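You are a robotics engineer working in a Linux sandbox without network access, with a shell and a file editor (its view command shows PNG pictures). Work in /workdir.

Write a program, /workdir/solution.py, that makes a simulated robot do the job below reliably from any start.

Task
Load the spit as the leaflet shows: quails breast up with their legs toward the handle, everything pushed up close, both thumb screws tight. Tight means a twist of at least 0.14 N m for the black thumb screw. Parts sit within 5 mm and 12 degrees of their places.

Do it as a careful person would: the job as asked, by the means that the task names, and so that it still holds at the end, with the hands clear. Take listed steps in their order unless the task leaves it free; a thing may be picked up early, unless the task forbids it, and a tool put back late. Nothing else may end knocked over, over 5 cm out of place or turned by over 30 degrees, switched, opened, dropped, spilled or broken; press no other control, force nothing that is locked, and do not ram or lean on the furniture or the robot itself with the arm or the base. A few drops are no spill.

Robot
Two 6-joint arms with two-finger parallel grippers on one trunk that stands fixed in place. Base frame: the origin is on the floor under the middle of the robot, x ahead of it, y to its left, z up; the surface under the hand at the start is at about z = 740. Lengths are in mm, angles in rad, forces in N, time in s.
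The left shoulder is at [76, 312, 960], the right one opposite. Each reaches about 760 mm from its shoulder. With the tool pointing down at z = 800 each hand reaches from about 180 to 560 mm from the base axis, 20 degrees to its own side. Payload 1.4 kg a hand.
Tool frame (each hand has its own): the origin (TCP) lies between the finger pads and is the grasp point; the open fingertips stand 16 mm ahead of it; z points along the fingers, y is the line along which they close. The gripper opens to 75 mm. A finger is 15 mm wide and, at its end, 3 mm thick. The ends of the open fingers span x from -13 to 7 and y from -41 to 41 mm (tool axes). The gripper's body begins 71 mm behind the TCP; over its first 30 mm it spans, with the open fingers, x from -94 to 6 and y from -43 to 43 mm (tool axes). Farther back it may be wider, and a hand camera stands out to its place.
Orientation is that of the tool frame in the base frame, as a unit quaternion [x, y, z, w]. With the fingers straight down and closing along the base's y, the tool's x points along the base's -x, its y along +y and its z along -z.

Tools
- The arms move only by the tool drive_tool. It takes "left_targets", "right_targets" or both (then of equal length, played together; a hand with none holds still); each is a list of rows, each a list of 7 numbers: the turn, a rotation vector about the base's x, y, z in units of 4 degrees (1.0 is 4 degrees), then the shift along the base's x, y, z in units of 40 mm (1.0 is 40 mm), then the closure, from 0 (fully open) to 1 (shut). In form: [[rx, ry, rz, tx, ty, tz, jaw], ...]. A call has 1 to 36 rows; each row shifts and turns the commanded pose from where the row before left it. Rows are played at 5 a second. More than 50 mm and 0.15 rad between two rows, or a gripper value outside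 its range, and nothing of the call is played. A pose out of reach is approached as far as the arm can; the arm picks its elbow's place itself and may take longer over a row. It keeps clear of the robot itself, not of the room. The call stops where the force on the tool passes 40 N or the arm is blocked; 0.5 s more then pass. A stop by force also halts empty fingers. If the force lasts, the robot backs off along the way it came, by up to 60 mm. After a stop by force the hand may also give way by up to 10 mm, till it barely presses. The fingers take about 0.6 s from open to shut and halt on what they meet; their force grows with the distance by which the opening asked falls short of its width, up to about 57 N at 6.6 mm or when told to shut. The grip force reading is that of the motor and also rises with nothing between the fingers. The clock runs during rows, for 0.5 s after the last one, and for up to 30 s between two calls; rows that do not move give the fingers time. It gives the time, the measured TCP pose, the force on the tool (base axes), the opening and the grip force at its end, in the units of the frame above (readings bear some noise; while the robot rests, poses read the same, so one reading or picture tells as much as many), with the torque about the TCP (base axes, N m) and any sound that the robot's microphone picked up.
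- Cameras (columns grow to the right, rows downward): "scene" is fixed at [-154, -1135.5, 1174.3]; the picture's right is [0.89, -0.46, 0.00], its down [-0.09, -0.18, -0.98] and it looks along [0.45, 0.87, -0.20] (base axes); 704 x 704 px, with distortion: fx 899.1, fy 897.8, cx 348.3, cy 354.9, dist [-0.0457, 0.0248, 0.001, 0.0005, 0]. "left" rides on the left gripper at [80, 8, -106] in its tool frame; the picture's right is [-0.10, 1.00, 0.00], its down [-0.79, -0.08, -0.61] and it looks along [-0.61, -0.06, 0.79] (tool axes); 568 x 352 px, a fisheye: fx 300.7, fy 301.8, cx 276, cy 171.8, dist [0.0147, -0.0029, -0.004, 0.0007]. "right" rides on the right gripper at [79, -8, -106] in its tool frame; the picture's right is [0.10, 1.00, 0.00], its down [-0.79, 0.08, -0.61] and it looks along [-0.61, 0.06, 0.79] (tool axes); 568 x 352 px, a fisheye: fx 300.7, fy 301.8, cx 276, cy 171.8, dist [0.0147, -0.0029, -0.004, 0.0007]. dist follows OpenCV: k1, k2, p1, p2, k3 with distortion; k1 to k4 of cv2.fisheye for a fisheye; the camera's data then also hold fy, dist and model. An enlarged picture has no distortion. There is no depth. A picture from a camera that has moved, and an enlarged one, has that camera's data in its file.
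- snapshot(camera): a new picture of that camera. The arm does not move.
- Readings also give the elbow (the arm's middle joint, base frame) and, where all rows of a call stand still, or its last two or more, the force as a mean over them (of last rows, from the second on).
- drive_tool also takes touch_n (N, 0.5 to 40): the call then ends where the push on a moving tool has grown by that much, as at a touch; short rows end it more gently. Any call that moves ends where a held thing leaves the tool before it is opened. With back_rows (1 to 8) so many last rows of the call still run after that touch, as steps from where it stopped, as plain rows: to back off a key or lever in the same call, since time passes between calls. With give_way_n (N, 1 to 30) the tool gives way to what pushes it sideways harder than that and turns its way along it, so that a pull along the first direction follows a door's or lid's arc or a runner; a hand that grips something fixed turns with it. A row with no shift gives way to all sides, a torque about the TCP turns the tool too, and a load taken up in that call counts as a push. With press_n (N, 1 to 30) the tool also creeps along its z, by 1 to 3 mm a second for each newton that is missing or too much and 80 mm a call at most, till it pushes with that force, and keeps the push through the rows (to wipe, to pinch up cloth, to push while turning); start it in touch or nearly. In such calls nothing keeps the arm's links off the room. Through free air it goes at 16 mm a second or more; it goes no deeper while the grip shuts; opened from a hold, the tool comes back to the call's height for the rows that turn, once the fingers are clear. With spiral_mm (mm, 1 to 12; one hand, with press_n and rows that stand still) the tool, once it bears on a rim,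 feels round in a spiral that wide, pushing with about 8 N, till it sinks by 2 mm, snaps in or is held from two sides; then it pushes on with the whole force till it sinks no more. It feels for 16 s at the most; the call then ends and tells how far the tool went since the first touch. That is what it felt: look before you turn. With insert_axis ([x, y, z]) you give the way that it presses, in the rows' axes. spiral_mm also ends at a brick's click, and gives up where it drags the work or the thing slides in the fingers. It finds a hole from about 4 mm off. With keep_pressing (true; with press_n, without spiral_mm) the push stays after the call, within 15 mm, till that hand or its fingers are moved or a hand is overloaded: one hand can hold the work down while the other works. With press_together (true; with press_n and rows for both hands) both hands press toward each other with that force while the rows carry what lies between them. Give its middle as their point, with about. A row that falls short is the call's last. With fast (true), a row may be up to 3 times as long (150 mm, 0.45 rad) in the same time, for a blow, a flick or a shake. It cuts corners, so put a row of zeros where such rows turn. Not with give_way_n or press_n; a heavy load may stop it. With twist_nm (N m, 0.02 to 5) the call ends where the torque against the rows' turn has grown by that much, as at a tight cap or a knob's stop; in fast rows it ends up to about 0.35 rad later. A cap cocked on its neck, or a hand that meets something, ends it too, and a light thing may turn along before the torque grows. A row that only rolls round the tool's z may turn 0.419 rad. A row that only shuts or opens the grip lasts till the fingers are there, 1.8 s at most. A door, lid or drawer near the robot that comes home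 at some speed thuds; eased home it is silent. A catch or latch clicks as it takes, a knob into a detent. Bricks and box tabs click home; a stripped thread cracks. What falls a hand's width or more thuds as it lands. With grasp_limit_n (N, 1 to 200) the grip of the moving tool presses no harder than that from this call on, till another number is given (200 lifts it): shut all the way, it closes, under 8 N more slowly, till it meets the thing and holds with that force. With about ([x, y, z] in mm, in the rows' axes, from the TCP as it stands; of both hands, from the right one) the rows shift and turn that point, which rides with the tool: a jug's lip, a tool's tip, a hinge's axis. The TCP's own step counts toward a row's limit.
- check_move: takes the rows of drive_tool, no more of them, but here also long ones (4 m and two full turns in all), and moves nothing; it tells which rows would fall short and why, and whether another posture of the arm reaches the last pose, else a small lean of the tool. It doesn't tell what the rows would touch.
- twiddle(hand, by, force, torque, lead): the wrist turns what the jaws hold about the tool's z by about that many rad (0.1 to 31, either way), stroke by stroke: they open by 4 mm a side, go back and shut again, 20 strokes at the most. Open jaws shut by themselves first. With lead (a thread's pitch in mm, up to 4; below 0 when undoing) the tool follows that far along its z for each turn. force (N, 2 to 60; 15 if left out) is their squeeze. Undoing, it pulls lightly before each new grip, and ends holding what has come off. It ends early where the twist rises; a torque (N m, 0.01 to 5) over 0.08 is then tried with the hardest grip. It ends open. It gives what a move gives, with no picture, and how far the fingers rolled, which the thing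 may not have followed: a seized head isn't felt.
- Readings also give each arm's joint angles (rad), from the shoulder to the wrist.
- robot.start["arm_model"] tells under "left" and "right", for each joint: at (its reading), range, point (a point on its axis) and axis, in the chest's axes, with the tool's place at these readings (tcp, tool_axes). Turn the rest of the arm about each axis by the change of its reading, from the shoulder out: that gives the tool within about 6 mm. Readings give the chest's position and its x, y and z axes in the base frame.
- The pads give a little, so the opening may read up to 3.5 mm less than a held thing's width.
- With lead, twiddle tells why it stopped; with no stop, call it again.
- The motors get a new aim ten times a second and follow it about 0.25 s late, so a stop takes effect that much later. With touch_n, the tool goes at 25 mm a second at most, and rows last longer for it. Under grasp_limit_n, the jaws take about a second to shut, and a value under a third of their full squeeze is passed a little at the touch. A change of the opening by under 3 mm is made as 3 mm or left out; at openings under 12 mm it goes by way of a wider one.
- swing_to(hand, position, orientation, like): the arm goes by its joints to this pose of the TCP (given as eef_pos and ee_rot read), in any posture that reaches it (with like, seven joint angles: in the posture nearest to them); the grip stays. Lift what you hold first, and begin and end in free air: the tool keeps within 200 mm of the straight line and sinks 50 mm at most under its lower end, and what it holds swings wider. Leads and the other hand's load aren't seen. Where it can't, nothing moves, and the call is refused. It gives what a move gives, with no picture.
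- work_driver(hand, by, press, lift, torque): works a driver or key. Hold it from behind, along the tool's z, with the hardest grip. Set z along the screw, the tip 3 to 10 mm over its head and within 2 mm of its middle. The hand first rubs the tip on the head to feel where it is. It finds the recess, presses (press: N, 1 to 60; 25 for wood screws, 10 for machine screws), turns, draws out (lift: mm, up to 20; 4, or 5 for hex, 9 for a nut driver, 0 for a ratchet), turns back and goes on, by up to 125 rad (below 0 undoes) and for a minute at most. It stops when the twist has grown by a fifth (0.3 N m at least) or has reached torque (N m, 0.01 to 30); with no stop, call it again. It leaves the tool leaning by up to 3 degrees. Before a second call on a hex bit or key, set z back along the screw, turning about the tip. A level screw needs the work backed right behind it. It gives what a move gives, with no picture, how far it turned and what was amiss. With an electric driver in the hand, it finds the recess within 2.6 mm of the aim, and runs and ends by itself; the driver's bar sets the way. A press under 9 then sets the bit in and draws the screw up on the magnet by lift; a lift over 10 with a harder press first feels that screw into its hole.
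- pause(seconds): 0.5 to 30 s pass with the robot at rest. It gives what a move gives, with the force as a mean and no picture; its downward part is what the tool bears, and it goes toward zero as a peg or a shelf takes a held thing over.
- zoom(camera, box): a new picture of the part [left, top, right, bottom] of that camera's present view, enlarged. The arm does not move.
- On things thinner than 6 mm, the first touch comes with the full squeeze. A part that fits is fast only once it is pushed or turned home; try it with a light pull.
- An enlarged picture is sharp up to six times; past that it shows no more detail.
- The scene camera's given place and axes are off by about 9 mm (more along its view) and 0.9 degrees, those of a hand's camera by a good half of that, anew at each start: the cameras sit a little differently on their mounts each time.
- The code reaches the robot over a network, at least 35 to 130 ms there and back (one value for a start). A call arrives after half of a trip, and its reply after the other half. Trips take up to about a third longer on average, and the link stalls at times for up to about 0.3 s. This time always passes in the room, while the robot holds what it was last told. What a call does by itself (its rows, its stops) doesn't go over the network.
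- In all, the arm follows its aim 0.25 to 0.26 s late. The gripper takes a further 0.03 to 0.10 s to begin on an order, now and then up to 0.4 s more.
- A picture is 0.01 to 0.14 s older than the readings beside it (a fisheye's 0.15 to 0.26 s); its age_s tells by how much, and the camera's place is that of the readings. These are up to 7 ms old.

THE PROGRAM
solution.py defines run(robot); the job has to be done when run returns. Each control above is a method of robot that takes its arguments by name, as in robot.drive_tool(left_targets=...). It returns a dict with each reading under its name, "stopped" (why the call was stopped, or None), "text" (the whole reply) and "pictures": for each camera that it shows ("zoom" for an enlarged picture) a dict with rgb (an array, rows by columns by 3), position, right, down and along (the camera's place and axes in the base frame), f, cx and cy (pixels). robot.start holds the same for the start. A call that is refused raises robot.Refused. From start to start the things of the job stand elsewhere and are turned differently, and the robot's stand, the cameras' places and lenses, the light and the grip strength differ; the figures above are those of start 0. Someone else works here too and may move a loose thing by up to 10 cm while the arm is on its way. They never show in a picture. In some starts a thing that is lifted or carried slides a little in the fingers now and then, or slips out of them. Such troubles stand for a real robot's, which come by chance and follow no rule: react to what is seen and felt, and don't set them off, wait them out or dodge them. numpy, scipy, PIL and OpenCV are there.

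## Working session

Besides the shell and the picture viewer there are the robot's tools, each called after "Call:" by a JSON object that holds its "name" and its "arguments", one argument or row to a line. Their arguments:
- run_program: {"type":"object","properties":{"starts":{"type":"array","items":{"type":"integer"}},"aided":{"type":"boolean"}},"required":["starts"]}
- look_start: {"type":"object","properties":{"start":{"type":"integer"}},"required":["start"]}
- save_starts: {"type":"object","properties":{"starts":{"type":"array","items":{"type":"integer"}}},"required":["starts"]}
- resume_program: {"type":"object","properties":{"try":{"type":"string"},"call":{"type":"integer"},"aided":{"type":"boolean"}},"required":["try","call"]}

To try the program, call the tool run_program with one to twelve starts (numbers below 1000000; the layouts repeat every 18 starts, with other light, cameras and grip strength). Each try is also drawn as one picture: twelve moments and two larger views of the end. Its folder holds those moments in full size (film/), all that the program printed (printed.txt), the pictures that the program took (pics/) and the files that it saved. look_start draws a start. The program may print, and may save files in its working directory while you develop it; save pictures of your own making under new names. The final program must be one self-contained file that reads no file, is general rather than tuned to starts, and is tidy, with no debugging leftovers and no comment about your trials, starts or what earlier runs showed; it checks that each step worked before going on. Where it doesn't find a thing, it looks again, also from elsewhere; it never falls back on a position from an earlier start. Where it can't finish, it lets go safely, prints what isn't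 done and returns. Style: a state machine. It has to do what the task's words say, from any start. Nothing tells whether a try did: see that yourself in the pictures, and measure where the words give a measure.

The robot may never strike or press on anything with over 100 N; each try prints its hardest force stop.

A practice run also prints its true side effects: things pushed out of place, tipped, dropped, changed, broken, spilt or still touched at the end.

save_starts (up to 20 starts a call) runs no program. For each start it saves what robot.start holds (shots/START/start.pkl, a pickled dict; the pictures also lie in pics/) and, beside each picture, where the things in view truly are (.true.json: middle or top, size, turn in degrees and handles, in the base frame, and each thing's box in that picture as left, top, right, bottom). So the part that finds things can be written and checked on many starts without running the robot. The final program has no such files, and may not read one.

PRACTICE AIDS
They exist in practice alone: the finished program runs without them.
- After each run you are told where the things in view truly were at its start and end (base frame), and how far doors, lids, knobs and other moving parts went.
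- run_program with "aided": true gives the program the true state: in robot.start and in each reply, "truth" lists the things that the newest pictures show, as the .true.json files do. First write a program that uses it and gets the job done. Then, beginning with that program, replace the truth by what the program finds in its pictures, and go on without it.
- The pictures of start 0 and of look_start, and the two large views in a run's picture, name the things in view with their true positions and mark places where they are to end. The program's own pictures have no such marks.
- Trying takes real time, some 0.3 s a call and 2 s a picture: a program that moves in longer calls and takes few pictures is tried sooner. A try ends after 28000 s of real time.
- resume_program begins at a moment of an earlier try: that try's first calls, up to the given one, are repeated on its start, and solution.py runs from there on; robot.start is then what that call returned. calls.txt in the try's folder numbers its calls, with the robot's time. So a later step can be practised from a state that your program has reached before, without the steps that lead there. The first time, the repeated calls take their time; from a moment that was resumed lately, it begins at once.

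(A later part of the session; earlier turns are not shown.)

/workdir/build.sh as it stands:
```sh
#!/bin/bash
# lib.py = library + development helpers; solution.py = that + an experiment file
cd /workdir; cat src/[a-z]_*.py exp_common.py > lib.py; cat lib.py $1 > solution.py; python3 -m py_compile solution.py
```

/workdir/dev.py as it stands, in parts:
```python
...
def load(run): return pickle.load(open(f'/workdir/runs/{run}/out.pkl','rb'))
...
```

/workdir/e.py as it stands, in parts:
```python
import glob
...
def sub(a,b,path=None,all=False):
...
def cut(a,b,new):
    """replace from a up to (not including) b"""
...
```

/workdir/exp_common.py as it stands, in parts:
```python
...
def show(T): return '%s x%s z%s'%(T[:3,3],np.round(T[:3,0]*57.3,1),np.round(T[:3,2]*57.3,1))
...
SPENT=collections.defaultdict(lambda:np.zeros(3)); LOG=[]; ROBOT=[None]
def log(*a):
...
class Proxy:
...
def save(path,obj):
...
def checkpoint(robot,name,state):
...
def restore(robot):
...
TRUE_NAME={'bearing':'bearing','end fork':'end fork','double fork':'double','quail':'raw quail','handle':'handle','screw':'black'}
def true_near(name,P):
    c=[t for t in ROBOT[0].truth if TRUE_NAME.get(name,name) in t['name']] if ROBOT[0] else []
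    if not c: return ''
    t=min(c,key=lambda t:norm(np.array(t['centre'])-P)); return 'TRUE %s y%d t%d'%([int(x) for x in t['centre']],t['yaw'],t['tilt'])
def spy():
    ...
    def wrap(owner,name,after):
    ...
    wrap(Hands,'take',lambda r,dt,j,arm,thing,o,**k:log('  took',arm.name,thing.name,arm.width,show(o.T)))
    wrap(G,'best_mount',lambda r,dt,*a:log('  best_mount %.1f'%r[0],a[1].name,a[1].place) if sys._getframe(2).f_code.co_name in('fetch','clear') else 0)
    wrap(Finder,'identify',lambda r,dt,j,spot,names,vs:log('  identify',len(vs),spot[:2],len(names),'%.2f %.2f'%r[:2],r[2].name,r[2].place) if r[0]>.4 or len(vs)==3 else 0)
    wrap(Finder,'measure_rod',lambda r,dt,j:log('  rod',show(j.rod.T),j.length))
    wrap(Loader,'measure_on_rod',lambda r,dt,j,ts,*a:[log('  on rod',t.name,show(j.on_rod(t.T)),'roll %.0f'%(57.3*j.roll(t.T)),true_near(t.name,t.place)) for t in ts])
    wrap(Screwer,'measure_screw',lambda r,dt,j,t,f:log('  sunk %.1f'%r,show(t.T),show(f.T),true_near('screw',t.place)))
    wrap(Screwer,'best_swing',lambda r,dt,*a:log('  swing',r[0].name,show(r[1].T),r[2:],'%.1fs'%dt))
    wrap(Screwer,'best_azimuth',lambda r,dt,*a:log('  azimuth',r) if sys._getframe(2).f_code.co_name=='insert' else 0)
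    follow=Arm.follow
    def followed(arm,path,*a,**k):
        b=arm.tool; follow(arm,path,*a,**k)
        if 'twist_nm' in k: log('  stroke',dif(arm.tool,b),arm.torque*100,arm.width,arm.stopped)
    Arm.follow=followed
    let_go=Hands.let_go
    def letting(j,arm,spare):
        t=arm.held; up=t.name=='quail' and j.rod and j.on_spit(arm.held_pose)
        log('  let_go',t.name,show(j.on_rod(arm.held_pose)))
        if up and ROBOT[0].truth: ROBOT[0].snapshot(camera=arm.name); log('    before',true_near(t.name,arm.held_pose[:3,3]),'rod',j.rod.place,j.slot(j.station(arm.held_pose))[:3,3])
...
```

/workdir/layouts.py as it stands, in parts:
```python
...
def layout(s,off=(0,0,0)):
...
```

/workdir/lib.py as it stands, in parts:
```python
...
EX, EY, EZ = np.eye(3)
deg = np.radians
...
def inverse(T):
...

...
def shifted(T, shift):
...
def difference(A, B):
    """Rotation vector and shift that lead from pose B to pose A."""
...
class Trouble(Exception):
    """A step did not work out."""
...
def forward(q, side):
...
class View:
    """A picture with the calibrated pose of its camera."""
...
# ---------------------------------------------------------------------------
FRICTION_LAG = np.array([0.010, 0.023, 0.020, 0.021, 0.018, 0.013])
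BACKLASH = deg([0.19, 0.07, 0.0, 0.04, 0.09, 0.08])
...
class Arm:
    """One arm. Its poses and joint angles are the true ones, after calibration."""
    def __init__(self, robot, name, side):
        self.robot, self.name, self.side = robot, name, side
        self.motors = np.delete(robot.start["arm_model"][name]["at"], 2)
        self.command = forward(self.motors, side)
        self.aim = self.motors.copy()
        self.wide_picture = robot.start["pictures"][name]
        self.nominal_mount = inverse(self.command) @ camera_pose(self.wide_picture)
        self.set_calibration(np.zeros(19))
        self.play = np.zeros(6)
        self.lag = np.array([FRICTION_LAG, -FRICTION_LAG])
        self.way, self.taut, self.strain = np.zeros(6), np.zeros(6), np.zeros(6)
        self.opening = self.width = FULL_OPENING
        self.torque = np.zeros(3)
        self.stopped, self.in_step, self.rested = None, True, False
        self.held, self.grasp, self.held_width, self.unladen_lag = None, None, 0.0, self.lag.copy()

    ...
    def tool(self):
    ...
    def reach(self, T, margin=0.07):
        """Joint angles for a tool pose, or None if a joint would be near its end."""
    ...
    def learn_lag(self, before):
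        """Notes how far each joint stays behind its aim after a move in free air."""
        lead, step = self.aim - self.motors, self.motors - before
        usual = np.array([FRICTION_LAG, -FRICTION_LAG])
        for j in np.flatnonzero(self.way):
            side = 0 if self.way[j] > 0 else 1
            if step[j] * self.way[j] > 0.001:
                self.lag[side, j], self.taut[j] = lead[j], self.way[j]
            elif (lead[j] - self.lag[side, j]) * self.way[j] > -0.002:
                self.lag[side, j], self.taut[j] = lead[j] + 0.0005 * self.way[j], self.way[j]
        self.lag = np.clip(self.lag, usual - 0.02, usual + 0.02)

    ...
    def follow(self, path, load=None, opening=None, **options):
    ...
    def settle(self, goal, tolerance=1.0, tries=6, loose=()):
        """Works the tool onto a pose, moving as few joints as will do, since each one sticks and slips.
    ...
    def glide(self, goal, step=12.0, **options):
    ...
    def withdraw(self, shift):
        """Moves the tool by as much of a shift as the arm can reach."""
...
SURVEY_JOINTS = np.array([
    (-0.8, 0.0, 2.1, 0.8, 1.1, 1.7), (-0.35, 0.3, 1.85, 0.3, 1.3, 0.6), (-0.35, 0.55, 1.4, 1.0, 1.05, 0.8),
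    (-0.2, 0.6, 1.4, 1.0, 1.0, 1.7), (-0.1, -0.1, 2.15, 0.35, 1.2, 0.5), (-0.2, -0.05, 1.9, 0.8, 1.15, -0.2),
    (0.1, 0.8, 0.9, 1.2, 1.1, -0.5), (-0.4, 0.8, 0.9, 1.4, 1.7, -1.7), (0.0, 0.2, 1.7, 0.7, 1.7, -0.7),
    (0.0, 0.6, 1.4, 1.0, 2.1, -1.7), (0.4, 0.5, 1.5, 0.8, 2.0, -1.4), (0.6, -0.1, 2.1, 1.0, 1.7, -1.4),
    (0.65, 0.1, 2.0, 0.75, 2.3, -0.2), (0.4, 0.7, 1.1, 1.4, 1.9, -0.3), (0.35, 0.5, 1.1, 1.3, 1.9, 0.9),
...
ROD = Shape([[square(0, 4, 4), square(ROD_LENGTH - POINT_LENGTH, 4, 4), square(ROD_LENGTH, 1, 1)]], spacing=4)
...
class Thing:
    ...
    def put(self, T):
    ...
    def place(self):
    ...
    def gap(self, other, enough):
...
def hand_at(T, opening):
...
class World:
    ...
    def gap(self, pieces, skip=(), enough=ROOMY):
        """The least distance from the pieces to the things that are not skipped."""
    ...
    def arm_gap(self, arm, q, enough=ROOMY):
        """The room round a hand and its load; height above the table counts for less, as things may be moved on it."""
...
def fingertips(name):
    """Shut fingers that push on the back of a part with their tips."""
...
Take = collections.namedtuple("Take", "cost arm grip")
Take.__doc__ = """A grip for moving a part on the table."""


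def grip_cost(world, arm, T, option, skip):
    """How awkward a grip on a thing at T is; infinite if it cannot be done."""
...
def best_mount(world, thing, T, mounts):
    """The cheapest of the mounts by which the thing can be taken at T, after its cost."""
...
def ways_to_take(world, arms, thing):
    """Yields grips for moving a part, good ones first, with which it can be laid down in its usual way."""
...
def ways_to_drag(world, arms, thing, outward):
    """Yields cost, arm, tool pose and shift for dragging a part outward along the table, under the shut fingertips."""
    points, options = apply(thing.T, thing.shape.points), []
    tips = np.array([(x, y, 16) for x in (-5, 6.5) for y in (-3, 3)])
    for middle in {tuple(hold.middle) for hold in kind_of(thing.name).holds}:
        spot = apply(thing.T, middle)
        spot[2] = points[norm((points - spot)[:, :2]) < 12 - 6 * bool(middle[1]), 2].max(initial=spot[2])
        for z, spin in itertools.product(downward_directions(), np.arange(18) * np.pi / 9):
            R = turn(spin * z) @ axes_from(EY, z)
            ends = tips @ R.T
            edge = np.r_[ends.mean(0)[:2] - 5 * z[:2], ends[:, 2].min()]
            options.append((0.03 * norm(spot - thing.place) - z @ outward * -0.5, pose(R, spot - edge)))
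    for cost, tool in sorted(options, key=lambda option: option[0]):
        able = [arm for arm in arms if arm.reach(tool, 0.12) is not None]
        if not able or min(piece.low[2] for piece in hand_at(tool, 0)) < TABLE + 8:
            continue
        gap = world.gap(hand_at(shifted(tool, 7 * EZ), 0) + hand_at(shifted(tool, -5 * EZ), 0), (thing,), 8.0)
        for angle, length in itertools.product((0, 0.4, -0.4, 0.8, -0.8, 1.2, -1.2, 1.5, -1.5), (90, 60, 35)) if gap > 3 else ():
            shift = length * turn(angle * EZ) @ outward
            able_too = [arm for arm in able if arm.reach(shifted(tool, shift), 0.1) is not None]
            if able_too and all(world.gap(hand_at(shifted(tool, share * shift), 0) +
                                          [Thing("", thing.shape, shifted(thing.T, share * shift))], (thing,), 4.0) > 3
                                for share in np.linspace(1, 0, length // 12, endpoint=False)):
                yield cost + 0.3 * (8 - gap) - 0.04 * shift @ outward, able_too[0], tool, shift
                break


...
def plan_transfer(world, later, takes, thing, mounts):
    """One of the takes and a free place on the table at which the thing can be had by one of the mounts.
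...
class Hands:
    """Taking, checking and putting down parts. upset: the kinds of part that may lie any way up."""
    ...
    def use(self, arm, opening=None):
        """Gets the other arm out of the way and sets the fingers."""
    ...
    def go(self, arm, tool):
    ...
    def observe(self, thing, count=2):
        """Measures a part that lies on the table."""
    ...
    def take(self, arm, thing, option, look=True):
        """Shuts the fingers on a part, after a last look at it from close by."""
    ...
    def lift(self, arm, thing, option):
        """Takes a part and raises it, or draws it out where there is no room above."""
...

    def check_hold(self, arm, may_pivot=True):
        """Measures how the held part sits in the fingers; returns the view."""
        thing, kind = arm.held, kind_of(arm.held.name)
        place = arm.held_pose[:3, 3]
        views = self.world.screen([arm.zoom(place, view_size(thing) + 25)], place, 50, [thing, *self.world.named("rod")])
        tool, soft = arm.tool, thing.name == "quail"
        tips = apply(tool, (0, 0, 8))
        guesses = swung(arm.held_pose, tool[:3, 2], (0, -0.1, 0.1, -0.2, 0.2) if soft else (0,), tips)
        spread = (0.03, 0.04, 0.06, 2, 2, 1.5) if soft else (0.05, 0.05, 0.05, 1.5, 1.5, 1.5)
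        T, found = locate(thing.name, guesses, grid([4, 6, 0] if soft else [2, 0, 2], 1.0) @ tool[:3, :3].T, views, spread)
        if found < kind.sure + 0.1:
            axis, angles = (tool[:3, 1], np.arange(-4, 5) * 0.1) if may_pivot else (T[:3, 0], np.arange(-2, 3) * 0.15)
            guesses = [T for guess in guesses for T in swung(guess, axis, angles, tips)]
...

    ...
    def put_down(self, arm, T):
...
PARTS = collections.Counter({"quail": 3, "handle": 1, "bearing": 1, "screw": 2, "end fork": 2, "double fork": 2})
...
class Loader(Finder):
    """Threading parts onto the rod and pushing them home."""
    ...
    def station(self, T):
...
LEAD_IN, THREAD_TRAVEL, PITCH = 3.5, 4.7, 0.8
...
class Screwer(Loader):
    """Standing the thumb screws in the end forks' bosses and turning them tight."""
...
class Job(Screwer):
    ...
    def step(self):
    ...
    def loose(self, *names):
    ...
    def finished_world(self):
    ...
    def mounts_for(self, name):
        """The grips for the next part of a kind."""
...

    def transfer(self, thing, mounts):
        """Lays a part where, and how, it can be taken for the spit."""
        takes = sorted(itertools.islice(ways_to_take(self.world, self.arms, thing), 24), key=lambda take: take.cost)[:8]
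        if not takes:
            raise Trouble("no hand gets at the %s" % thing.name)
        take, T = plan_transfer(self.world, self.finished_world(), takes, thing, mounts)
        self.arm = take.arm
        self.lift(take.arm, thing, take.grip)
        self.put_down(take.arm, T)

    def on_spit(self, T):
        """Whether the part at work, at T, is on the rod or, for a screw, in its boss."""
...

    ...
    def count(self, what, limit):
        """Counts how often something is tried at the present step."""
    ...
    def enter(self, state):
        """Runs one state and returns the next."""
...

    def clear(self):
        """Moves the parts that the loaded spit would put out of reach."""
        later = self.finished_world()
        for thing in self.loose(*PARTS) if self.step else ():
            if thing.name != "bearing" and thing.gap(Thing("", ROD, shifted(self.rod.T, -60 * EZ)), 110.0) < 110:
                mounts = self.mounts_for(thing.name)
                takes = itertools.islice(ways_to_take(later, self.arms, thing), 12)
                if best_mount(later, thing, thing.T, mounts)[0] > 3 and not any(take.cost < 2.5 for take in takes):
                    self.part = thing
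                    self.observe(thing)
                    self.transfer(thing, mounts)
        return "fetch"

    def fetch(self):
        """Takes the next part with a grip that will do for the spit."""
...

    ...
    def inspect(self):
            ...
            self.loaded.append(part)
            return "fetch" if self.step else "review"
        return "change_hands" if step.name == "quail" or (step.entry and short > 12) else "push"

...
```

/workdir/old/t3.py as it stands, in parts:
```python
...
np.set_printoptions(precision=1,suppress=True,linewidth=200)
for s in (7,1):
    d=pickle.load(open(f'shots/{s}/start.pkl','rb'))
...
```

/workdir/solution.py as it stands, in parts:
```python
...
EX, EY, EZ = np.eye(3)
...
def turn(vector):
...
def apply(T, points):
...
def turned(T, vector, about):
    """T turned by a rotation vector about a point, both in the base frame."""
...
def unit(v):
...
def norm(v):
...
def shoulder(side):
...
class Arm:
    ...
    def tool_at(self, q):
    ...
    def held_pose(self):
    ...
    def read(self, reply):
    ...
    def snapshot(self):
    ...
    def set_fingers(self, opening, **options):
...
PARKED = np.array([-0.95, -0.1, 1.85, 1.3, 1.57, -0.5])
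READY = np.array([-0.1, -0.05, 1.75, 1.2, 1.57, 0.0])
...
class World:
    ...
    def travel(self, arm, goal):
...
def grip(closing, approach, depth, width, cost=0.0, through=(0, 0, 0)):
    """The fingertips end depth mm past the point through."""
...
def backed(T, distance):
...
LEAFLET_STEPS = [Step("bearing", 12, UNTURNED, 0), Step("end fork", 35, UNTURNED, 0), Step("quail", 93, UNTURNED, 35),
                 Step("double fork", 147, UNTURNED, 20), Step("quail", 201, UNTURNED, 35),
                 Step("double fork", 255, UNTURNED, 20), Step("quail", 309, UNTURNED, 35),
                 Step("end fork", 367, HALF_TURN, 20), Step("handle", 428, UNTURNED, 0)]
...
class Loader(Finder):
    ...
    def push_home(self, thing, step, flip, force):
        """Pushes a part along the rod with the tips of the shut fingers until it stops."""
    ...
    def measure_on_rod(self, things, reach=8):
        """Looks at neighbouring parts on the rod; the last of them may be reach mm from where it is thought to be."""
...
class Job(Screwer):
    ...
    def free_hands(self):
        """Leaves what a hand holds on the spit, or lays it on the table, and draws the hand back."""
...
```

```bash
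cd /workdir && python3 - <<'EOF'
from e import *
sub('''    def check_hold(self, arm, may_pivot=True):''','''    def drag(self, arm, thing, tool, shift):
        """Draws a part along the table under the tips of the shut fingers."""
        above, push = shifted(tool, 6 * EZ), np.r_[0, 0, 0, -3 * EZ]
        self.use(arm, 0)
        self.go(arm, above)
        arm.settle(above, 1.5, 3)
        arm.slide(above, -EZ, 11, 2.0, 5)
        start = arm.tool
        arm.follow([arm.q], load=push)
        arm.glide(shifted(start, shift), 8, load=push)
        thing.put(shifted(thing.T, difference(arm.tool, start)[3:] * [1, 1, 0]))
        arm.follow([arm.q], load=np.zeros(6))
        arm.withdraw(10 * EZ)

    def check_hold(self, arm, may_pivot=True):''')
sub('''        takes = sorted(itertools.islice(ways_to_take(self.world, self.arms, thing), 24), key=lambda take: take.cost)[:8]
        if not takes:
            raise Trouble("no hand gets at the %s" % thing.name)
''','''        takes = sorted(itertools.islice(ways_to_take(self.world, self.arms, thing), 24), key=lambda take: take.cost)[:8]
        if not takes or (takes[0].cost > 3.2 and thing.name != "quail"):
            drags = list(itertools.islice(ways_to_drag(self.world, self.arms, thing, -self.rod.T[:3, 1]), 20))
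            if drags:
                _, self.arm, tool, shift = min(drags, key=lambda way: way[0])
                return self.drag(self.arm, thing, tool, shift)
        if not takes:
            raise Trouble("no hand gets at the %s" % thing.name)
''')
EOF
cat > mock.py <<'EOF'
from layouts import *
import lib,traceback
G=lib.__dict__
G['FRICTION_LAG']*=0; G['BACKLASH']*=0; G['GIVE']*=0
start=pickle.load(open('shots/0/start.pkl','rb'))
class R:
    Refused=type('Refused',(Exception,),{})
    def __init__(s): s.start=start; s.calls=0; s.rows=0; s.pics=0
JOB=[None]; VERB=os.environ.get('V')
def out(*a):
    if VERB: print(*a,flush=True)
def callers(): return [f.name for f in traceback.extract_stack()]
def drive(rows_of,**o):
    for arm,rows in rows_of.items():
        arm.robot.calls+=(len(rows)+35)//36; arm.robot.rows+=len(rows)
        arm.motors=arm.aim-arm.strain; arm.stopped=None
        arm.width=max(arm.opening,arm.held.hw if arm.held else 0)
        if arm.opening==0 and not arm.held:
            f=sys._getframe()
            while f:
                if f.f_code.co_name in('take','tighten') and 'use' not in callers():
                    arm.width=f.f_locals['option'].width-1
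                    if 'thing' in f.f_locals: f.f_locals['thing'].hw=arm.width
                f=f.f_back
        if 'twist_nm' in o:
            arm.turns=getattr(arm,'turns',0)+sum(abs(r[2]) for r in rows)*deg(4)
            if arm.turns>37: arm.stopped='twist'
G['drive']=drive
def aims(s,path,load=None): return list(path)
Arm.aims_along=aims; Arm.learn_lag=lambda s,b:0; Arm.rest=lambda s:0
def zoom(s,p=None,size=0):
    s.robot.pics+=1; v=View(s.wide_picture,s.tool@s.mount); return v
Arm.zoom=Arm.snapshot=zoom
G['locate']=lambda name,guesses,*a:(guesses[0],.9)
Loader.rod_error=lambda *a:np.zeros(3)
slide=Arm.slide
def slide2(arm,start,d,dist,limit,*a,**k):
    who=sys._getframe(1); j=JOB[0]
    if who.f_code.co_name in('push_home','spike','carry','stab'):
        s=who.f_locals['s'] if who.f_code.co_name=='push_home' else j.station(start@inverse(arm.grasp)); dist=min(dist,s-j.step.seat)
    if who.f_code.co_name=='put_down': dist=7
    if who.f_code.co_name=='drag': dist=6
    if who.f_code.co_name=='insert': dist=2+LEAD_IN
    return slide(arm,start,d,dist,limit,*a,**k)
Arm.slide=slide2
ms=Screwer.measure_screw
def ms2(j,s,f):
    r=ms(j,s,f)
    for a in j.arms: a.turns=0
    return r
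Screwer.measure_screw=ms2
route=World.route; STAT=[]
def route2(w,arm,goal):
    t0=time.time(); p=route(w,arm,goal); dt=time.time()-t0
    ends=min(w.arm_gap(arm,arm.q),w.arm_gap(arm,goal)); g=min(w.arm_gap(arm,q) for q in p[::2]+[goal]); STAT.append((dt,len(p)))
    if g<min(ends,6)-2.5 or dt>4 or len(p)>80: print('   route gap %.1f ends %.1f rows %d %.1fs'%(g,ends,len(p),dt),callers()[-6:-2])
    return p
World.route=route2
tr=Job.transfer
def tr2(j,t,m):
    a=t.place[:2].copy(); t0=time.time(); tr(j,t,m); print('   transfer',t.name,a,'->',t.place[:2],j.arm.name,sys._getframe(1).f_code.co_name,'%.0fs'%(time.time()-t0),flush=True)
Job.transfer=tr2
dr=Hands.drag
def dr2(j,*a): print('   DRAG'); dr(j,*a)
Hands.drag=dr2
lf=Hands.lift
def lf2(j,arm,t,o):
    c=grip_cost(j.world,arm,t.T,o,(t,))
    if c>2.8: print('   lift cost %.1f'%c,t.name,arm.name,sys._getframe(1).f_code.co_name)
    lf(j,arm,t,o)
Hands.lift=lf2
bs=Screwer.best_swing
def bs2(j,*a):
    r=bs(j,*a); print('   swing',r[0].name,'tilt %.2f'%(2*r[1].cost),'%.2f'%(r[2]-r[3])); return r
Screwer.best_swing=bs2
def mock(s):
    j0=layout(s); rb=R(); job=JOB[0]=Job(rb); job.world,job.rod,job.length=j0.world,j0.rod,448.
    for a in job.arms: a.motors=a.aim=SURVEY_JOINTS[-1].copy(); a.command=forward(a.aim,a.side)
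    state='clear'; T0=time.time(); seq=[]; STAT.clear()
    print('== layout',s,job.rod.place,flush=True)
    while state and state not in('recover','give_up'):
        out(state,job.step.name if job.step else 'screw'); seq.append(state)
        try: state=job.enter(state)
        except Exception: traceback.print_exc(limit=-4); break
    print('   end',state,len(job.loaded),len(job.screws),'changes',seq.count('change_hands'),'calls',rb.calls,'rows',rb.rows,'pics',rb.pics,'cpu %.0f'%(time.time()-T0),'routes %d %.0fs'%(len(STAT),sum(x[0] for x in STAT)),flush=True)
    return job
if __name__=='__main__':
    for s in map(int,sys.argv[1:]): mock(s)
EOF
./build.sh exp9.py; (timeout 500 python3 mock.py 0 2 4 > o1.txt 2>&1 & timeout 500 python3 mock.py 7 9 13 > o2.txt 2>&1; wait); cat o1.txt o2.txt
```

```text
== layout 0 [540. 340. 820.]
   transfer double fork [498. 107.] -> [ 470. -165.] right clear 1s
   transfer double fork [611. 239.] -> [470. -60.] left clear 1s
   transfer bearing [511. 169.] -> [470.  45.] left fetch 6s
   transfer end fork [468.1 509.1] -> [ 470. -130.] left fetch 1s
   transfer screw [392.9 171.9] -> [365. 150.] left fetch 1s
   swing left tilt 0.15 2.75
Trouble in state turn_screw: the screw does not get tight
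   end recover 9 0 changes 5 calls 709 rows 5802 pics 111 cpu 40 routes 127 5s
== layout 2 [590. 290. 820.]
   transfer bearing [452. 380.] -> [505.  10.] left fetch 3s
   transfer double fork [542. 157.] -> [505. -60.] left fetch 4s
   transfer end fork [689.7 433.8] -> [ 505. -165.] left fetch 3s
   transfer handle [ 592. -299.] -> [ 505. -270.] right fetch 3s
   swing left tilt 0.90 2.36
Trouble in state turn_screw: the screw does not get tight
   end recover 9 0 changes 5 calls 691 rows 5436 pics 108 cpu 31 routes 119 4s
== layout 4 [490. 390. 820.]
   lift cost 3.0 quail right transfer
   transfer quail [451. -35.] -> [330. -60.] right clear 2s
   transfer bearing [522. 335.] -> [330.  45.] left fetch 2s
   transfer double fork [541. 231.] -> [330. -25.] left fetch 8s
   transfer end fork [591.7 412.5] -> [330. -60.] left fetch 1s
   transfer screw [419.7 191.9] -> [400. 150.] left fetch 1s
   swing left tilt 0.15 2.75
Trouble in state turn_screw: the screw does not get tight
   end recover 9 0 changes 5 calls 710 rows 5844 pics 111 cpu 40 routes 124 5s
== layout 7 [540. 340. 820.]
   transfer end fork [451.8 371.3] -> [400.  45.] left fetch 1s
   transfer double fork [468. 145.] -> [ 505. -235.] right fetch 1s
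   transfer double fork [480. 255.] -> [400.  45.] left fetch 3s
   swing left tilt 0.15 2.75
Trouble in state turn_screw: the screw does not get tight
   end recover 9 0 changes 5 calls 678 rows 5511 pics 105 cpu 25 routes 117 4s
== layout 9 [540. 140. 820.]
   DRAG
   transfer double fork [583.  13.] -> [523.  13.] left clear 18s
   lift cost 3.1 double fork left transfer
   transfer double fork [523.  13.] -> [ 365. -130.] left fetch 4s
   transfer end fork [ 494.8 -168.5] -> [ 400. -130.] right fetch 2s
   transfer handle [ 626. -556.] -> [ 400. -130.] right fetch 1s
   transfer screw [415.5 244.7] -> [400.  10.] left fetch 0s
   swing left tilt 0.50 2.36
Trouble in state turn_screw: the screw does not get tight
   end recover 9 0 changes 2 calls 666 rows 5384 pics 106 cpu 55 routes 113 5s
== layout 13 [590. 340. 820.]
   DRAG
   transfer double fork [625. 145.] -> [542.1 180. ] left clear 14s
   transfer bearing [421. 322.] -> [400. 150.] left fetch 7s
   transfer end fork [552.6 464.5] -> [540.  10.] left fetch 2s
   transfer double fork [471. 243.] -> [540.  10.] left fetch 3s
   transfer double fork [542.1 180. ] -> [540.  80.] left fetch 6s
   transfer end fork [434.4 510.8] -> [400. 150.] left fetch 3s
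   transfer handle [ 429. -375.] -> [ 575. -270.] right fetch 3s
   swing left tilt 0.70 2.36
Trouble in state turn_screw: the screw does not get tight
   end recover 9 0 changes 5 calls 735 rows 5911 pics 116 cpu 64 routes 132 5s
```

```bash
cd /workdir && python3 - <<'EOF'
from e import *
sub('''        arm.motors=arm.aim-arm.strain; arm.stopped=None
''','''        was=arm.motors; arm.motors=arm.aim-arm.strain; arm.stopped=None
''','mock.py')
sub("arm.stopped='twist'","arm.stopped='twist'; arm.motors=was",'mock.py')
EOF
(timeout 560 python3 mock.py 0 1 3 5 6 8 10 > o1.txt 2>&1 & timeout 560 python3 mock.py 11 12 14 15 16 17 > o2.txt 2>&1; wait); cat o1.txt o2.txt
```

```text
== layout 0 [540. 340. 820.]
   transfer double fork [498. 107.] -> [ 470. -165.] right clear 1s
   transfer double fork [611. 239.] -> [470. -60.] left clear 2s
   transfer bearing [511. 169.] -> [470.  45.] left fetch 6s
   transfer end fork [468.1 509.1] -> [ 470. -130.] left fetch 1s
   transfer screw [392.9 171.9] -> [365. 150.] left fetch 0s
   swing left tilt 0.15 2.75
   transfer screw [397.  570.4] -> [400. 150.] left fetch 3s
   swing right tilt 0.70 2.16
   end None 9 2 changes 5 calls 656 rows 5743 pics 132 cpu 48 routes 150 6s
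== layout 1 [490. 240. 820.]
   transfer double fork [453. 172.] -> [ 470. -270.] right clear 6s
   transfer bearing [350. 442.] -> [365. -25.] left fetch 5s
   transfer end fork [314.2 338.6] -> [330. -25.] left fetch 3s
   transfer end fork [426.3 351. ] -> [400. -25.] left fetch 2s
   swing left tilt 0.15 2.75
   transfer screw [264.8 212.2] -> [400.  45.] right fetch 2s
   swing right tilt 0.15 2.75
   end None 9 2 changes 3 calls 606 rows 5540 pics 129 cpu 45 routes 146 5s
== layout 3 [540. 240. 820.]
   DRAG
   transfer end fork [569.2 187.9] -> [566.7 153. ] left clear 14s
   lift cost 3.1 double fork left transfer
   transfer double fork [638.  38.] -> [ 470. -165.] left clear 6s
   transfer screw [494.6 155.3] -> [365. 150.] left clear 1s
Trouble in state fetch: no hand gets at the end fork
   end recover 7 0 changes 4 calls 332 rows 2414 pics 74 cpu 78 routes 84 3s
== layout 5 [540. 240. 820.]
   DRAG
   transfer double fork [ 552. -114.] -> [ 492. -114.] right clear 10s
   DRAG
   transfer screw [639.4 154.9] -> [604.4 154.9] left clear 3s
   transfer bearing [366. 430.] -> [435. -25.] left fetch 2s
   transfer end fork [443.7 217.7] -> [435. -25.] left fetch 2s
   swing left tilt 0.30 2.75
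Trouble in state fetch: no hand gets at the screw
   end recover 9 1 changes 3 calls 485 rows 4142 pics 111 cpu 50 routes 121 4s
== layout 6 [490. 290. 820.]
   transfer double fork [468. -19.] -> [400. -25.] right clear 4s
   transfer bearing [408. 223.] -> [295.  45.] left fetch 7s
   transfer end fork [562.8 387.5] -> [295.  45.] left fetch 3s
   transfer handle [ 430. -166.] -> [ 400. -130.] right fetch 0s
   transfer screw [456.6  81.7] -> [330. 150.] right fetch 6s
   swing left tilt 0.15 2.75
   transfer screw [381.1 404.8] -> [400.  45.] left fetch 2s
   swing right tilt 0.30 2.75
   end None 9 2 changes 4 calls 633 rows 5620 pics 132 cpu 55 routes 148 6s
== layout 8 [540. 340. 820.]
   lift cost 3.1 double fork left transfer
   transfer double fork [534. 233.] -> [470.  10.] left clear 5s
   transfer double fork [463. 439.] -> [ 470. -130.] left fetch 3s
   transfer end fork [479. 115.] -> [470.  10.] left fetch 2s
   transfer handle [518. -45.] -> [ 470. -165.] right fetch 3s
   swing left tilt 0.15 2.75
   transfer screw [405.5 358.5] -> [470. -25.] left fetch 1s
   swing right tilt 0.70 2.16
   end None 9 2 changes 5 calls 638 rows 5612 pics 129 cpu 46 routes 144 6s
== layout 10 [540. 240. 820.]
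   transfer end fork [615.1 138.6] -> [400.  10.] left clear 3s
   transfer double fork [ 592. -192.] -> [ 505. -270.] right clear 5s
   lift cost 3.0 screw left transfer
   transfer screw [592.1 219. ] -> [400. 255.] left clear 3s
   transfer double fork [636. 327.] -> [435. -25.] left fetch 2s
   transfer handle [476.  68.] -> [435. -25.] left fetch 2s
   swing left tilt 0.30 2.75
   transfer screw [364.6 112.8] -> [400.  10.] left fetch 1s
   swing right tilt 0.70 2.55
   end None 9 2 changes 4 calls 635 rows 5654 pics 132 cpu 45 routes 149 5s
== layout 11 [540. 290. 820.]
   transfer double fork [631. 108.] -> [505.  10.] left clear 5s
   DRAG
   transfer double fork [552. 243.] -> [462. 243.] left clear 12s
   transfer bearing [441. 413.] -> [365.  10.] left fetch 4s
   transfer end fork [449.7  47.7] -> [400.  10.] left fetch 2s
   transfer double fork [462. 243.] -> [470. -25.] left fetch 2s
   transfer end fork [599.8 493. ] -> [400.  10.] left fetch 1s
   transfer screw [395.2 179.5] -> [400. 150.] left fetch 0s
   swing left tilt 0.30 2.75
   transfer screw [346.2  68.3] -> [400.  10.] right fetch 1s
   swing right tilt 0.70 2.36
   end None 9 2 changes 4 calls 665 rows 5892 pics 137 cpu 65 routes 154 5s
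== layout 12 [640. 340. 820.]
   lift cost 3.4 double fork right transfer
   transfer double fork [609.   7.] -> [ 575. -130.] right clear 2s
   transfer end fork [500.9 514. ] -> [575.  80.] left fetch 2s
   transfer double fork [519. 404.] -> [575.  80.] left fetch 2s
   lift cost 2.9 quail right fetch
   transfer end fork [525.8 295.9] -> [540. 115.] left fetch 2s
   transfer screw [440.2 494.9] -> [435. 150.] left fetch 0s
   swing left tilt 0.90 1.96
   transfer screw [458.5 102.2] -> [435. 115.] left fetch 1s
   swing right tilt 1.10 1.57
   end None 9 2 changes 5 calls 704 rows 5742 pics 132 cpu 29 routes 152 5s
== layout 14 [590. 240. 820.]
   DRAG
   transfer end fork [631.2  11.5] -> [541.2  11.5] left clear 7s
   DRAG
   transfer double fork [635. 104.] -> [545. 104.] left clear 13s
   transfer bearing [490. 141.] -> [400. -60.] left fetch 0s
   transfer end fork [519.  469.5] -> [400. -60.] left fetch 0s
   transfer double fork [545. 104.] -> [400. -60.] left fetch 1s
   transfer handle [ 696. -381.] -> [ 505. -130.] right fetch 2s
   swing left tilt 0.90 2.36
   transfer screw [504.6 204.8] -> [400. -60.] left fetch 1s
   swing right tilt 0.90 2.16
   end None 9 2 changes 5 calls 678 rows 5890 pics 133 cpu 50 routes 152 5s
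== layout 15 [490. 340. 820.]
   transfer screw [566.5 184.7] -> [365. 150.] left clear 1s
   transfer double fork [390. 478.] -> [ 400. -130.] left fetch 0s
   transfer end fork [564.8  86.4] -> [400. -60.] left fetch 7s
   swing left tilt 0.15 2.75
   swing right tilt 0.70 2.55
   end None 9 2 changes 4 calls 586 rows 5358 pics 123 cpu 32 routes 133 5s
== layout 16 [540. 290. 820.]
   DRAG
   transfer double fork [581. 174.] -> [491. 174.] left clear 14s
   DRAG
   transfer double fork [585. -15.] -> [552.4 -98.9] right clear 23s
   transfer bearing [425. 405.] -> [ 365. -165.] left fetch 1s
   transfer end fork [349.8 468.7] -> [ 365. -130.] left fetch 1s
   DRAG
   transfer double fork [552.4 -98.9] -> [ 546.  -188.7] right fetch 14s
   transfer end fork [486.8 457.2] -> [ 365. -165.] left fetch 0s
   transfer screw [511.6 381.2] -> [365. 185.] left fetch 2s
   swing left tilt 0.30 2.75
   transfer screw [432.5 151.6] -> [365.  45.] left fetch 1s
   swing right tilt 0.70 2.36
   end None 9 2 changes 4 calls 654 rows 5811 pics 135 cpu 97 routes 152 6s
== layout 17 [590. 190. 820.]
   DRAG
   transfer end fork [606.2  -3.1] -> [516.2  -3.1] left clear 6s
   DRAG
   transfer double fork [673.  79.] -> [668.8 138.8] left clear 10s
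   DRAG
   transfer handle [ 634. -146.] -> [ 601.4 -229.9] right clear 6s
   transfer bearing [509. 253.] -> [400. -60.] left fetch 1s
Trouble in state fetch: no hand gets at the double fork
   end recover 5 0 changes 3 calls 265 rows 2038 pics 56 cpu 63 routes 70 2s
```

```bash
cd /workdir && python3 - <<'EOF'
from e import *
cut('''    def transfer(self, thing, mounts):''','''    def on_spit(''','''    def ways_to_move(self, thing):
        """Grips for carrying a part or, where these are poor, a way to drag it out from under the rod."""
        takes = sorted(itertools.islice(ways_to_take(self.world, self.arms, thing), 24), key=lambda take: take.cost)[:8]
        if thing.name == "quail" or (takes and takes[0].cost < 3.2):
            return takes, None
        outward = -self.rod.T[:3, 1]
        drags = itertools.islice(ways_to_drag(self.world, self.arms, thing, outward), 20)
        return takes, min((drag for drag in drags if not takes or drag.shift @ outward > 30),
                          key=lambda drag: drag.cost, default=None)

    def transfer(self, thing, mounts):
        """Lays a part where, and how, it can be taken for the spit, or at least drags it nearer."""
        takes, drag = self.ways_to_move(thing)
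        if drag:
            self.drag(drag.arm, thing, drag.tool, drag.shift)
        elif takes:
            take, T = plan_transfer(self.world, self.finished_world(), takes, thing, mounts)
            self.lift(take.arm, thing, take.grip)
            self.put_down(take.arm, T)
        else:
            raise Trouble("no hand gets at the %s" % thing.name)

    def gets_shut_in(self, thing):
        """Whether the loaded spit would put a part out of reach."""
        if thing.name == "bearing" or thing.gap(Thing("", ROD, shifted(self.rod.T, -60 * EZ)), 110.0) >= 110:
            return False
        later = self.finished_world()
        return best_mount(later, thing, thing.T, self.mounts_for(thing.name))[0] > 3 and \\
            not any(take.cost < 2.7 for take in itertools.islice(ways_to_take(later, self.arms, thing), 12))

''')
cut('''    def clear(self):''','''    def fetch(self):''','''    def clear(self):
        """Moves a part that the loaded spit would put out of reach, the nearest first."""
        for thing in sorted(self.loose(*PARTS), key=lambda thing: thing.place[0]) if self.step else ():
            if self.counts[thing] < 5 and self.gets_shut_in(thing) and any(self.ways_to_move(thing)):
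                self.part = thing
                self.counts[thing] += 1
                self.observe(thing)
                self.transfer(thing, self.mounts_for(thing.name))
                return "clear"
        return "fetch"

''')
sub('''return "fetch" if self.step else "review"''','''return "clear" if self.step else "review"''')
sub('''Take.__doc__ = """A grip for moving a part on the table."""
''','''Take.__doc__ = """A grip for moving a part on the table."""
Drag = collections.namedtuple("Drag", "cost arm tool shift")
Drag.__doc__ = """A pose of the shut fingers on top of a part, and the shift by which they draw it along the table."""
''')
sub('''    """Yields cost, arm, tool pose and shift for dragging a part outward along the table, under the shut fingertips."""''','''    """Yields ways to drag a part outward along the table."""''')
sub("yield cost + 0.3 * (8 - gap) - 0.04 * shift @ outward, able_too[0], tool, shift","yield Drag(cost + 0.3 * (8 - gap) - 0.04 * shift @ outward, able_too[0], tool, shift)")
sub("- z @ outward * -0.5,","+ 0.5 * z @ outward,")
sub("FRICTION_LAG = np.array([0.010, 0.023, 0.020, 0.021, 0.018, 0.013])","FRICTION_LAG = np.array([[0.008, 0.021, 0.018, 0.023, 0.015, 0.015], [-0.008, -0.041, -0.018, -0.023, -0.015, -0.015]])")
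sub("self.lag = np.array([FRICTION_LAG, -FRICTION_LAG])","self.lag = FRICTION_LAG.copy()")
sub("        usual = np.array([FRICTION_LAG, -FRICTION_LAG])\n","")
sub("np.clip(self.lag, usual - 0.02, usual + 0.02)","np.clip(self.lag, FRICTION_LAG - 0.025, FRICTION_LAG + 0.025)")
sub("t.place[:2],j.arm.name,","t.place[:2],",'mock.py')
EOF
./build.sh exp9.py; (timeout 560 python3 mock.py 3 5  > o1.txt 2>&1 & timeout 560 python3 mock.py 17 16 > o2.txt 2>&1; wait); cat o1.txt o2.txt
```

```text
== layout 3 [540. 240. 820.]
   lift cost 4.0 end fork left transfer
   transfer end fork [569.2 187.9] -> [365. -25.] clear 20s
   transfer double fork [638.  38.] -> [ 470. -165.] clear 4s
   transfer end fork [472.8  23.8] -> [ 470. -165.] fetch 1s
   transfer screw [616.8 367.5] -> [400. 115.] fetch 1s
   swing left tilt 0.30 2.75
   transfer screw [494.6 155.3] -> [435. -25.] fetch 1s
   swing right tilt 0.70 2.55
   end None 9 2 changes 4 calls 618 rows 5458 pics 129 cpu 92 routes 141 5s
== layout 5 [540. 240. 820.]
   DRAG
   transfer double fork [ 552. -114.] -> [ 492. -114.] clear 11s
   transfer double fork [ 492. -114.] -> [ 470. -165.] clear 1s
   DRAG
   transfer screw [639.4 154.9] -> [604.4 154.9] clear 3s
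   transfer screw [604.4 154.9] -> [400.  80.] clear 2s
   transfer bearing [366. 430.] -> [435. -25.] fetch 3s
   transfer end fork [443.7 217.7] -> [435. -25.] fetch 2s
   swing left tilt 0.30 2.75
   swing right tilt 0.70 2.55
   end None 9 2 changes 4 calls 620 rows 5494 pics 130 cpu 74 routes 144 6s
== layout 17 [590. 190. 820.]
   DRAG
   transfer end fork [606.2  -3.1] -> [516.2  -3.1] clear 7s
   DRAG
   transfer handle [ 634. -146.] -> [ 601.4 -229.9] clear 7s
   transfer handle [ 601.4 -229.9] -> [400. -25.] clear 3s
   lift cost 3.5 double fork left transfer
   transfer double fork [673.  79.] -> [505.  80.] clear 17s
   transfer bearing [509. 253.] -> [505. -60.] fetch 1s
   transfer end fork [575.  322.8] -> [505. -25.] fetch 1s
   swing left tilt 0.70 2.16
   transfer screw [417.4 366. ] -> [400. -60.] fetch 1s
   swing right tilt 0.90 2.36
   end None 9 2 changes 3 calls 647 rows 5779 pics 129 cpu 100 routes 147 5s
== layout 16 [540. 290. 820.]
   DRAG
   transfer double fork [581. 174.] -> [491. 174.] clear 12s
   DRAG
   transfer double fork [585. -15.] -> [552.4 -98.9] clear 21s
   lift cost 3.9 double fork right transfer
   transfer double fork [552.4 -98.9] -> [ 365. -165.] clear 12s
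   transfer bearing [425. 405.] -> [365. -60.] fetch 0s
   transfer end fork [349.8 468.7] -> [365. -60.] fetch 0s
   transfer end fork [486.8 457.2] -> [ 365. -165.] fetch 0s
   transfer screw [511.6 381.2] -> [365. 185.] fetch 1s
   swing left tilt 0.30 2.75
   transfer screw [432.5 151.6] -> [365.  45.] fetch 0s
   swing right tilt 0.70 2.36
   end None 9 2 changes 4 calls 661 rows 5872 pics 136 cpu 157 routes 153 3s
```

```bash
cd /workdir && python3 - <<'EOF'
from e import *
sub('''        b=arm.tool; follow(arm,path,*a,**k)
''','''        b=arm.tool; before=arm.motors; pred=arm.lag.copy(); follow(arm,path,*a,**k)
        with open('lag.txt','a') as f: print(ROBOT[0].calls,arm.side,int(k.get('load') is not None or bool(a) or bool(arm.stopped)),int(arm.held is not None),len(path),*('%.4f'%x for x in np.r_[before,arm.motors,arm.aim,arm.way,path[-1],arm.q,arm.strain]),sys._getframe(1).f_code.co_name,sys._getframe(2).f_code.co_name,file=f)
''','exp_common.py')
sub('''    follow=Arm.follow
''','''    wrap(Hands,'drag',lambda r,dt,j,arm,t,tool,sh:log('  dragged',t.name,arm.name,show(tool),sh,t.place))
    follow=Arm.follow
''','exp_common.py')
sub('''def true_near(''','''EEF={0:(248.3,483.6),1:(290.1,418.7),2:(265.7,457.6),3:(290.6,410.6),4:(247.5,479.0),5:(289.2,425.9),6:(303.5,134.8),7:(273.7,456.1),8:(298.5,155.8),9:(308.0,303.0),10:(272.8,440.9),11:(282.5,424.5),12:(270.3,446.4),13:(259.7,461.7),14:(293.0,410.8),15:(295.4,159.8),16:(275.2,447.1),17:(279.7,427.4)}
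def which_start(robot): return next((k for k,p in EEF.items() if norm(np.subtract(robot.start['left_eef_pos'][:2],p))<.3),-1)
def true_of(name,P):
    c=[t for t in ROBOT[0].truth if TRUE_NAME.get(name,name) in t['name']]
    return min(c,key=lambda t:norm(np.array(t['centre'])-P)) if c else None
def true_near(''','exp_common.py')
EOF
cat > exp10.py <<'EOF'

MAX_TROUBLES=5; LIMIT=2700; T0=time.time()
def shorten():
    log('SHORT'); del LEAFLET_STEPS[2:7]
    LEAFLET_STEPS[2]=LEAFLET_STEPS[2]._replace(entry=0)
    def push(self):
        if len(self.loaded)==2: return 'inspect'
        self.push_home(self.part,self.step,self.flip,min(5*self.count("push the part home",6),25)); return 'inspect'
    def inspect(self,old=Job.inspect):
        if len(self.loaded)<2: return old(self)
        self.measure_on_rod(self.loaded[2:]+[self.part]); 
        if self.part.name=='handle' and self.count('x',9)<3: return 'push'
        self.loaded.append(self.part); return 'fetch'
    Job.push,Job.inspect,Job.clear=push,inspect,lambda s:'fetch'
def kin(job,robot):
    rng=np.random.default_rng(1); rec=[]
    for arm in job.arms:
        best=[]
        for t in job.loose('bearing','handle','double fork'):
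            best+=[(k.cost,len(best)+i,t,k) for i,k in enumerate(itertools.islice(ways_to_take(job.world,[arm],t),3))]
        _,_,t,k=min(best); job.part=t
        job.observe(t); k=next(ways_to_take(job.world,[arm],t)); job.lift(arm,t,k.grip); job.check_hold(arm)
        job.world.travel(arm,READY); job.world.things.remove(t); n=0; t1=time.time()
        while n<75 and time.time()-t1<1050:
            q=rng.uniform([-.9,-.3,.5,0,.8,-1.8],[.5,1.3,2.5,0,2.3,1.8]); q[3]=rng.uniform(1.8,3.3)-q[1]-q[2]
            if n%3==0: q[2]=rng.uniform(.55,1.1); q[3]=rng.uniform(1.8,3)-q[1]-q[2]
            T=arm.tool_at(q)
            if arm.reach(T,.06) is None or T[2,3]>960 or T[0,3]<250 or T[0,3]>800 or T[1,3]*arm.side<-150 or job.world.arm_gap(arm,q,25)<25: continue
            try:
                job.world.travel(arm,q); n+=1
                for rep in range(2):
                    robot.truth=[]; arm.snapshot(); tr=true_of(t.name,arm.held_pose[:3,3])
                    if tr: rec.append(dict(side=arm.side,motors=arm.motors,play=arm.play,aim=arm.aim,cal=arm.calibration,base=arm.base,grasp=arm.grasp,true=tr,width=arm.width,P=arm.held_pose))
                    if rep==0:
                        arm.glide(shifted(arm.tool,unit(rng.normal(size=3))*12),5)
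                        if n%2: break
                log('kin',arm.name,q*10,arm.held_pose[:3,3],true_near(t.name,arm.held_pose[:3,3]))
            except Dropped: break
            except Trouble: pass
            save('kin.pkl',rec)
        job.world.travel(arm,PARKED)
def quail_test(job,robot,force):
    qs=job.loose('quail'); opts=[]
    for t in qs:
        for arm in job.arms:
            for way in(1,-1):
                g=grip(EY*way,-EZ,17,56,0,(0,0,0)); opts.append((grip_cost(job.world,arm,t.T,g,(t,))+norm(t.place[:2]-shoulder(arm.side)[:2])*.003,len(opts),t,arm,way))
    c,_,t,arm,way=min(opts); job.part=t; log('quail',c,t.place,arm.name,way)
    job.observe(t,3); job.use(arm,75)
    def g_at(x,z,lean=0.,roll=0.): return grip(turn(roll*EX)@EY*way,turn(roll*EX)@turn(lean*EY)@-EZ,0,56,0,(x,0,z))
    for z in ((-16,2) if force<40 else (-7,12)):
        job.observe(t,2); job.use(arm,75); job.go(arm,backed(t.T@g_at(-36,z).T,45))
        for x in range(-36,37,6):
            goal=t.T@g_at(x,z).T; arm.glide(goal,6); arm.settle(goal,1.0,3)
            tips=apply(inverse(t.T)@arm.tool,(0,0,16)); arm.set_fingers(0,grasp_limit_n=5); arm.read(robot.pause(seconds=.5)); w=arm.width; arm.set_fingers(75)
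            log('profile',x,z,tips,w)
            if x in(-18,0,18): arm.snapshot(); log('   ',true_near('quail',t.place))
        arm.withdraw(50*EZ)
    for x,z,lean in((-4,-9,0),(-4,-17,0),(5,-12,0),(-24,-12,0),(-8,-14,.4),(-8,-14,-.4),(-4,-9,0)):
      try:
        job.observe(t,2); T=t.T.copy(); g=g_at(x,z,lean); f=force if (x,z,lean)!=(-4,-9,0) or t.__dict__.get('once') else 16; t.once=1
        if not np.isfinite(grip_cost(job.world,arm,t.T,g,(t,))): log('no grip',x,z,lean); continue
        G=globals(); old=G['kind_of']; G['kind_of']=lambda n:old(n)._replace(squeeze=f)
        try: job.take(arm,t,g)
        finally: G['kind_of']=old
        def tell(w): arm.snapshot(); log('  test',x,z,lean,f,w,arm.width,'mine',show(arm.held_pose),true_near('quail',arm.held_pose[:3,3]))
        tell('closed'); arm.withdraw(45*EZ); tell('lifted'); base=arm.tool
        for a in(.5,-.5,0):
            try: arm.glide(turned(base,a*base[:3,1],base[:3,3]),30); tell('pitch %.1f'%a)
            except Dropped: raise
            except Trouble: pass
        # press the tail down on the tray
        arm.glide(turned(base,.35*T[:3,1],base[:3,3]),12); s0=arm.tool; arm.slide(s0,-EZ,44,2.0,8); tell('tail on tray'); arm.glide(base,8); tell('up again')
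        job.check_hold(arm); job.put_down(arm,T)
      except Trouble as e: job.free_hands()
      if time.time()-T0>LIMIT: break
def run(robot):
    spy(); no=which_start(robot); robot,saved=restore(robot)
    job,state=saved or (Job(robot),'survey')
    if not saved: job.no=no
    log('START',job.no)
    if job.no in(10,4,2): shorten()
    troubles=0
    try:
      while state:
        if state=='clear' and job.no in(5,14): kin(job,robot); break
        if state=='clear' and job.no in(7,0): quail_test(job,robot,30 if job.no==7 else 57); break
        t0=time.time(); log('STATE',state,job.step.name if job.step else 'screw')
        state=job.enter(state); troubles+=state=='recover'
        if state not in('find_parts','finish',None): checkpoint(robot,'%s (%.0fs)'%(state,time.time()-t0),(job,state))
        if troubles>MAX_TROUBLES or time.time()-T0>LIMIT: print('cut off'); break
    except Exception: print(traceback.format_exc()[-500:]); log(traceback.format_exc())
    finally: log('SPENT %.0f'%(time.time()-T0),time.process_time(),dict(SPENT)); print('loaded',len(job.loaded),'screws',len(job.screws))
EOF
./build.sh exp10.py; cat > m2.py <<'EOF'
import mock,lib
from mock import *
import solution as S
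src=open('exp10.py').read(); G=lib.__dict__; exec(src,G)
G['save']=lambda *a:0; G['log']=lambda *a:print(*a) if os.environ.get('V') else 0
def prep(s):
    j0=layout(s); rb=R(); job=JOB[0]=Job(rb); job.world,job.rod,job.length=j0.world,j0.rod,448.
    rb.truth=[]; rb.pause=lambda **k:0; ROBOT[0]=rb
    for a in job.arms: a.motors=a.aim=SURVEY_JOINTS[-1].copy(); a.command=forward(a.aim,a.side); a.read=lambda r:0
    return job,rb
for s in (5,14): job,rb=prep(s); t0=time.time(); G['kin'](job,rb); print(s,rb.calls,rb.rows,rb.pics,time.time()-t0)
G['log']=print
for s in (7,0): job,rb=prep(s); G['quail_test'](job,rb,30); print(s,rb.calls,rb.rows,rb.pics)
G['shorten'](); Job.inspect.__defaults__
for s in (10,): mock(s)
EOF
timeout 500 python3 m2.py 2>&1 | grep -v "profile\|  test\|^    $" | tail -40
```

```text
5 322 3872 232 6.727766036987305
14 324 3898 232 8.731854915618896
quail 2.3088013521167907 [377.0 -332.0 765.5] right -1
no grip -4 -17 0
no grip -8 -14 0.4
no grip -8 -14 -0.4
7 199 1036 63
quail 2.284817860694865 [365.0 -230.0 765.5] right -1
no grip -4 -17 0
no grip -8 -14 0.4
no grip -8 -14 -0.4
0 199 969 63
SHORT
== layout 10 [540.0 240.0 820.0]
   transfer end fork [615.1 138.6] -> [400.0 10.0] fetch 1s
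   transfer handle [476.0 68.0] -> [435.0 -25.0] fetch 1s
Trouble in state fetch: no hand gets at the screw
   end recover 4 0 changes 0 calls 173 rows 1416 pics 40 cpu 9 routes 51 1s
```

```bash
cd /workdir && python3 - <<'EOF'
from e import *
sub("if not np.isfinite(grip_cost(job.world,arm,t.T,g,(t,))): log('no grip',x,z,lean); continue","tl=t.T@g.T; gaps={o.name:round(min(p.gap(o,10) for p in hand_at(tl,75)+hand_at(tl,54)),1) for o in job.world.things if o is not t and min(p.gap(o,10) for p in hand_at(tl,75))<5}; log('gaps',gaps)\n        if arm.reach(tl) is None or min(gaps.values(),default=9)<0.5: log('no grip',x,z,lean); continue",'exp10.py')
sub("(10,4,2)","(0,4,2)",'exp10.py'); sub("job.no in(7,0)","job.no in(7,1)",'exp10.py')
sub("for s in (5,14): job","for s in (): job",'m2.py'); sub("in (7,0)","in (7,1)",'m2.py'); sub("in (10,)","in (0,2,4)",'m2.py')
EOF
./build.sh exp10.py; timeout 500 python3 m2.py 2>&1 | grep -v "profile\|  test\|^    $" | tail -60
```

```text
quail 2.3088013521167907 [377.0 -332.0 765.5] right -1
gaps {}
gaps {'tray': np.float64(0.5)}
gaps {}
gaps {}
gaps {'tray': np.float64(1.0)}
gaps {'quail': np.float64(-5.8), 'tray': np.float64(1.6)}
no grip -8 -14 -0.4
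gaps {}
7 247 1351 81
quail 2.2047236948099718 [347.0 -263.0 765.5] right -1
gaps {}
gaps {'tray': np.float64(0.5)}
gaps {}
gaps {}
gaps {'tray': np.float64(1.0)}
gaps {'quail': np.float64(-7.9), 'tray': np.float64(1.6)}
no grip -8 -14 -0.4
gaps {}
1 247 1333 81
SHORT
== layout 0 [540.0 340.0 820.0]
   transfer bearing [511.0 169.0] -> [470.0 -165.0] fetch 1s
   transfer end fork [468.1 509.1] -> [470.0 -130.0] fetch 0s
   transfer screw [392.9 171.9] -> [400.0 150.0] fetch 0s
   swing left tilt 0.15 2.75
   transfer screw [397.0 570.4] -> [400.0 150.0] fetch 2s
   swing right tilt 0.70 2.16
   end None 4 2 changes 0 calls 397 rows 3805 pics 74 cpu 10 routes 84 2s
== layout 2 [590.0 290.0 820.0]
   transfer bearing [452.0 380.0] -> [505.0 10.0] fetch 2s
   transfer end fork [689.7 433.8] -> [505.0 10.0] fetch 2s
   transfer handle [592.0 -299.0] -> [505.0 -305.0] fetch 1s
   swing left tilt 0.90 2.36
   transfer screw [481.5 230.5] -> [400.0 80.0] fetch 0s
   swing right tilt 0.70 1.96
   end None 4 2 changes 0 calls 411 rows 3819 pics 74 cpu 12 routes 84 2s
== layout 4 [490.0 390.0 820.0]
   transfer bearing [522.0 335.0] -> [330.0 -25.0] fetch 1s
   transfer end fork [591.7 412.5] -> [330.0 -60.0] fetch 0s
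   transfer screw [419.7 191.9] -> [400.0 150.0] fetch 0s
   swing left tilt 0.15 2.75
   transfer screw [310.3 366.3] -> [330.0 10.0] fetch 0s
   swing left tilt 0.50 2.36
   end None 4 2 changes 0 calls 392 rows 3740 pics 74 cpu 9 routes 83 2s
```

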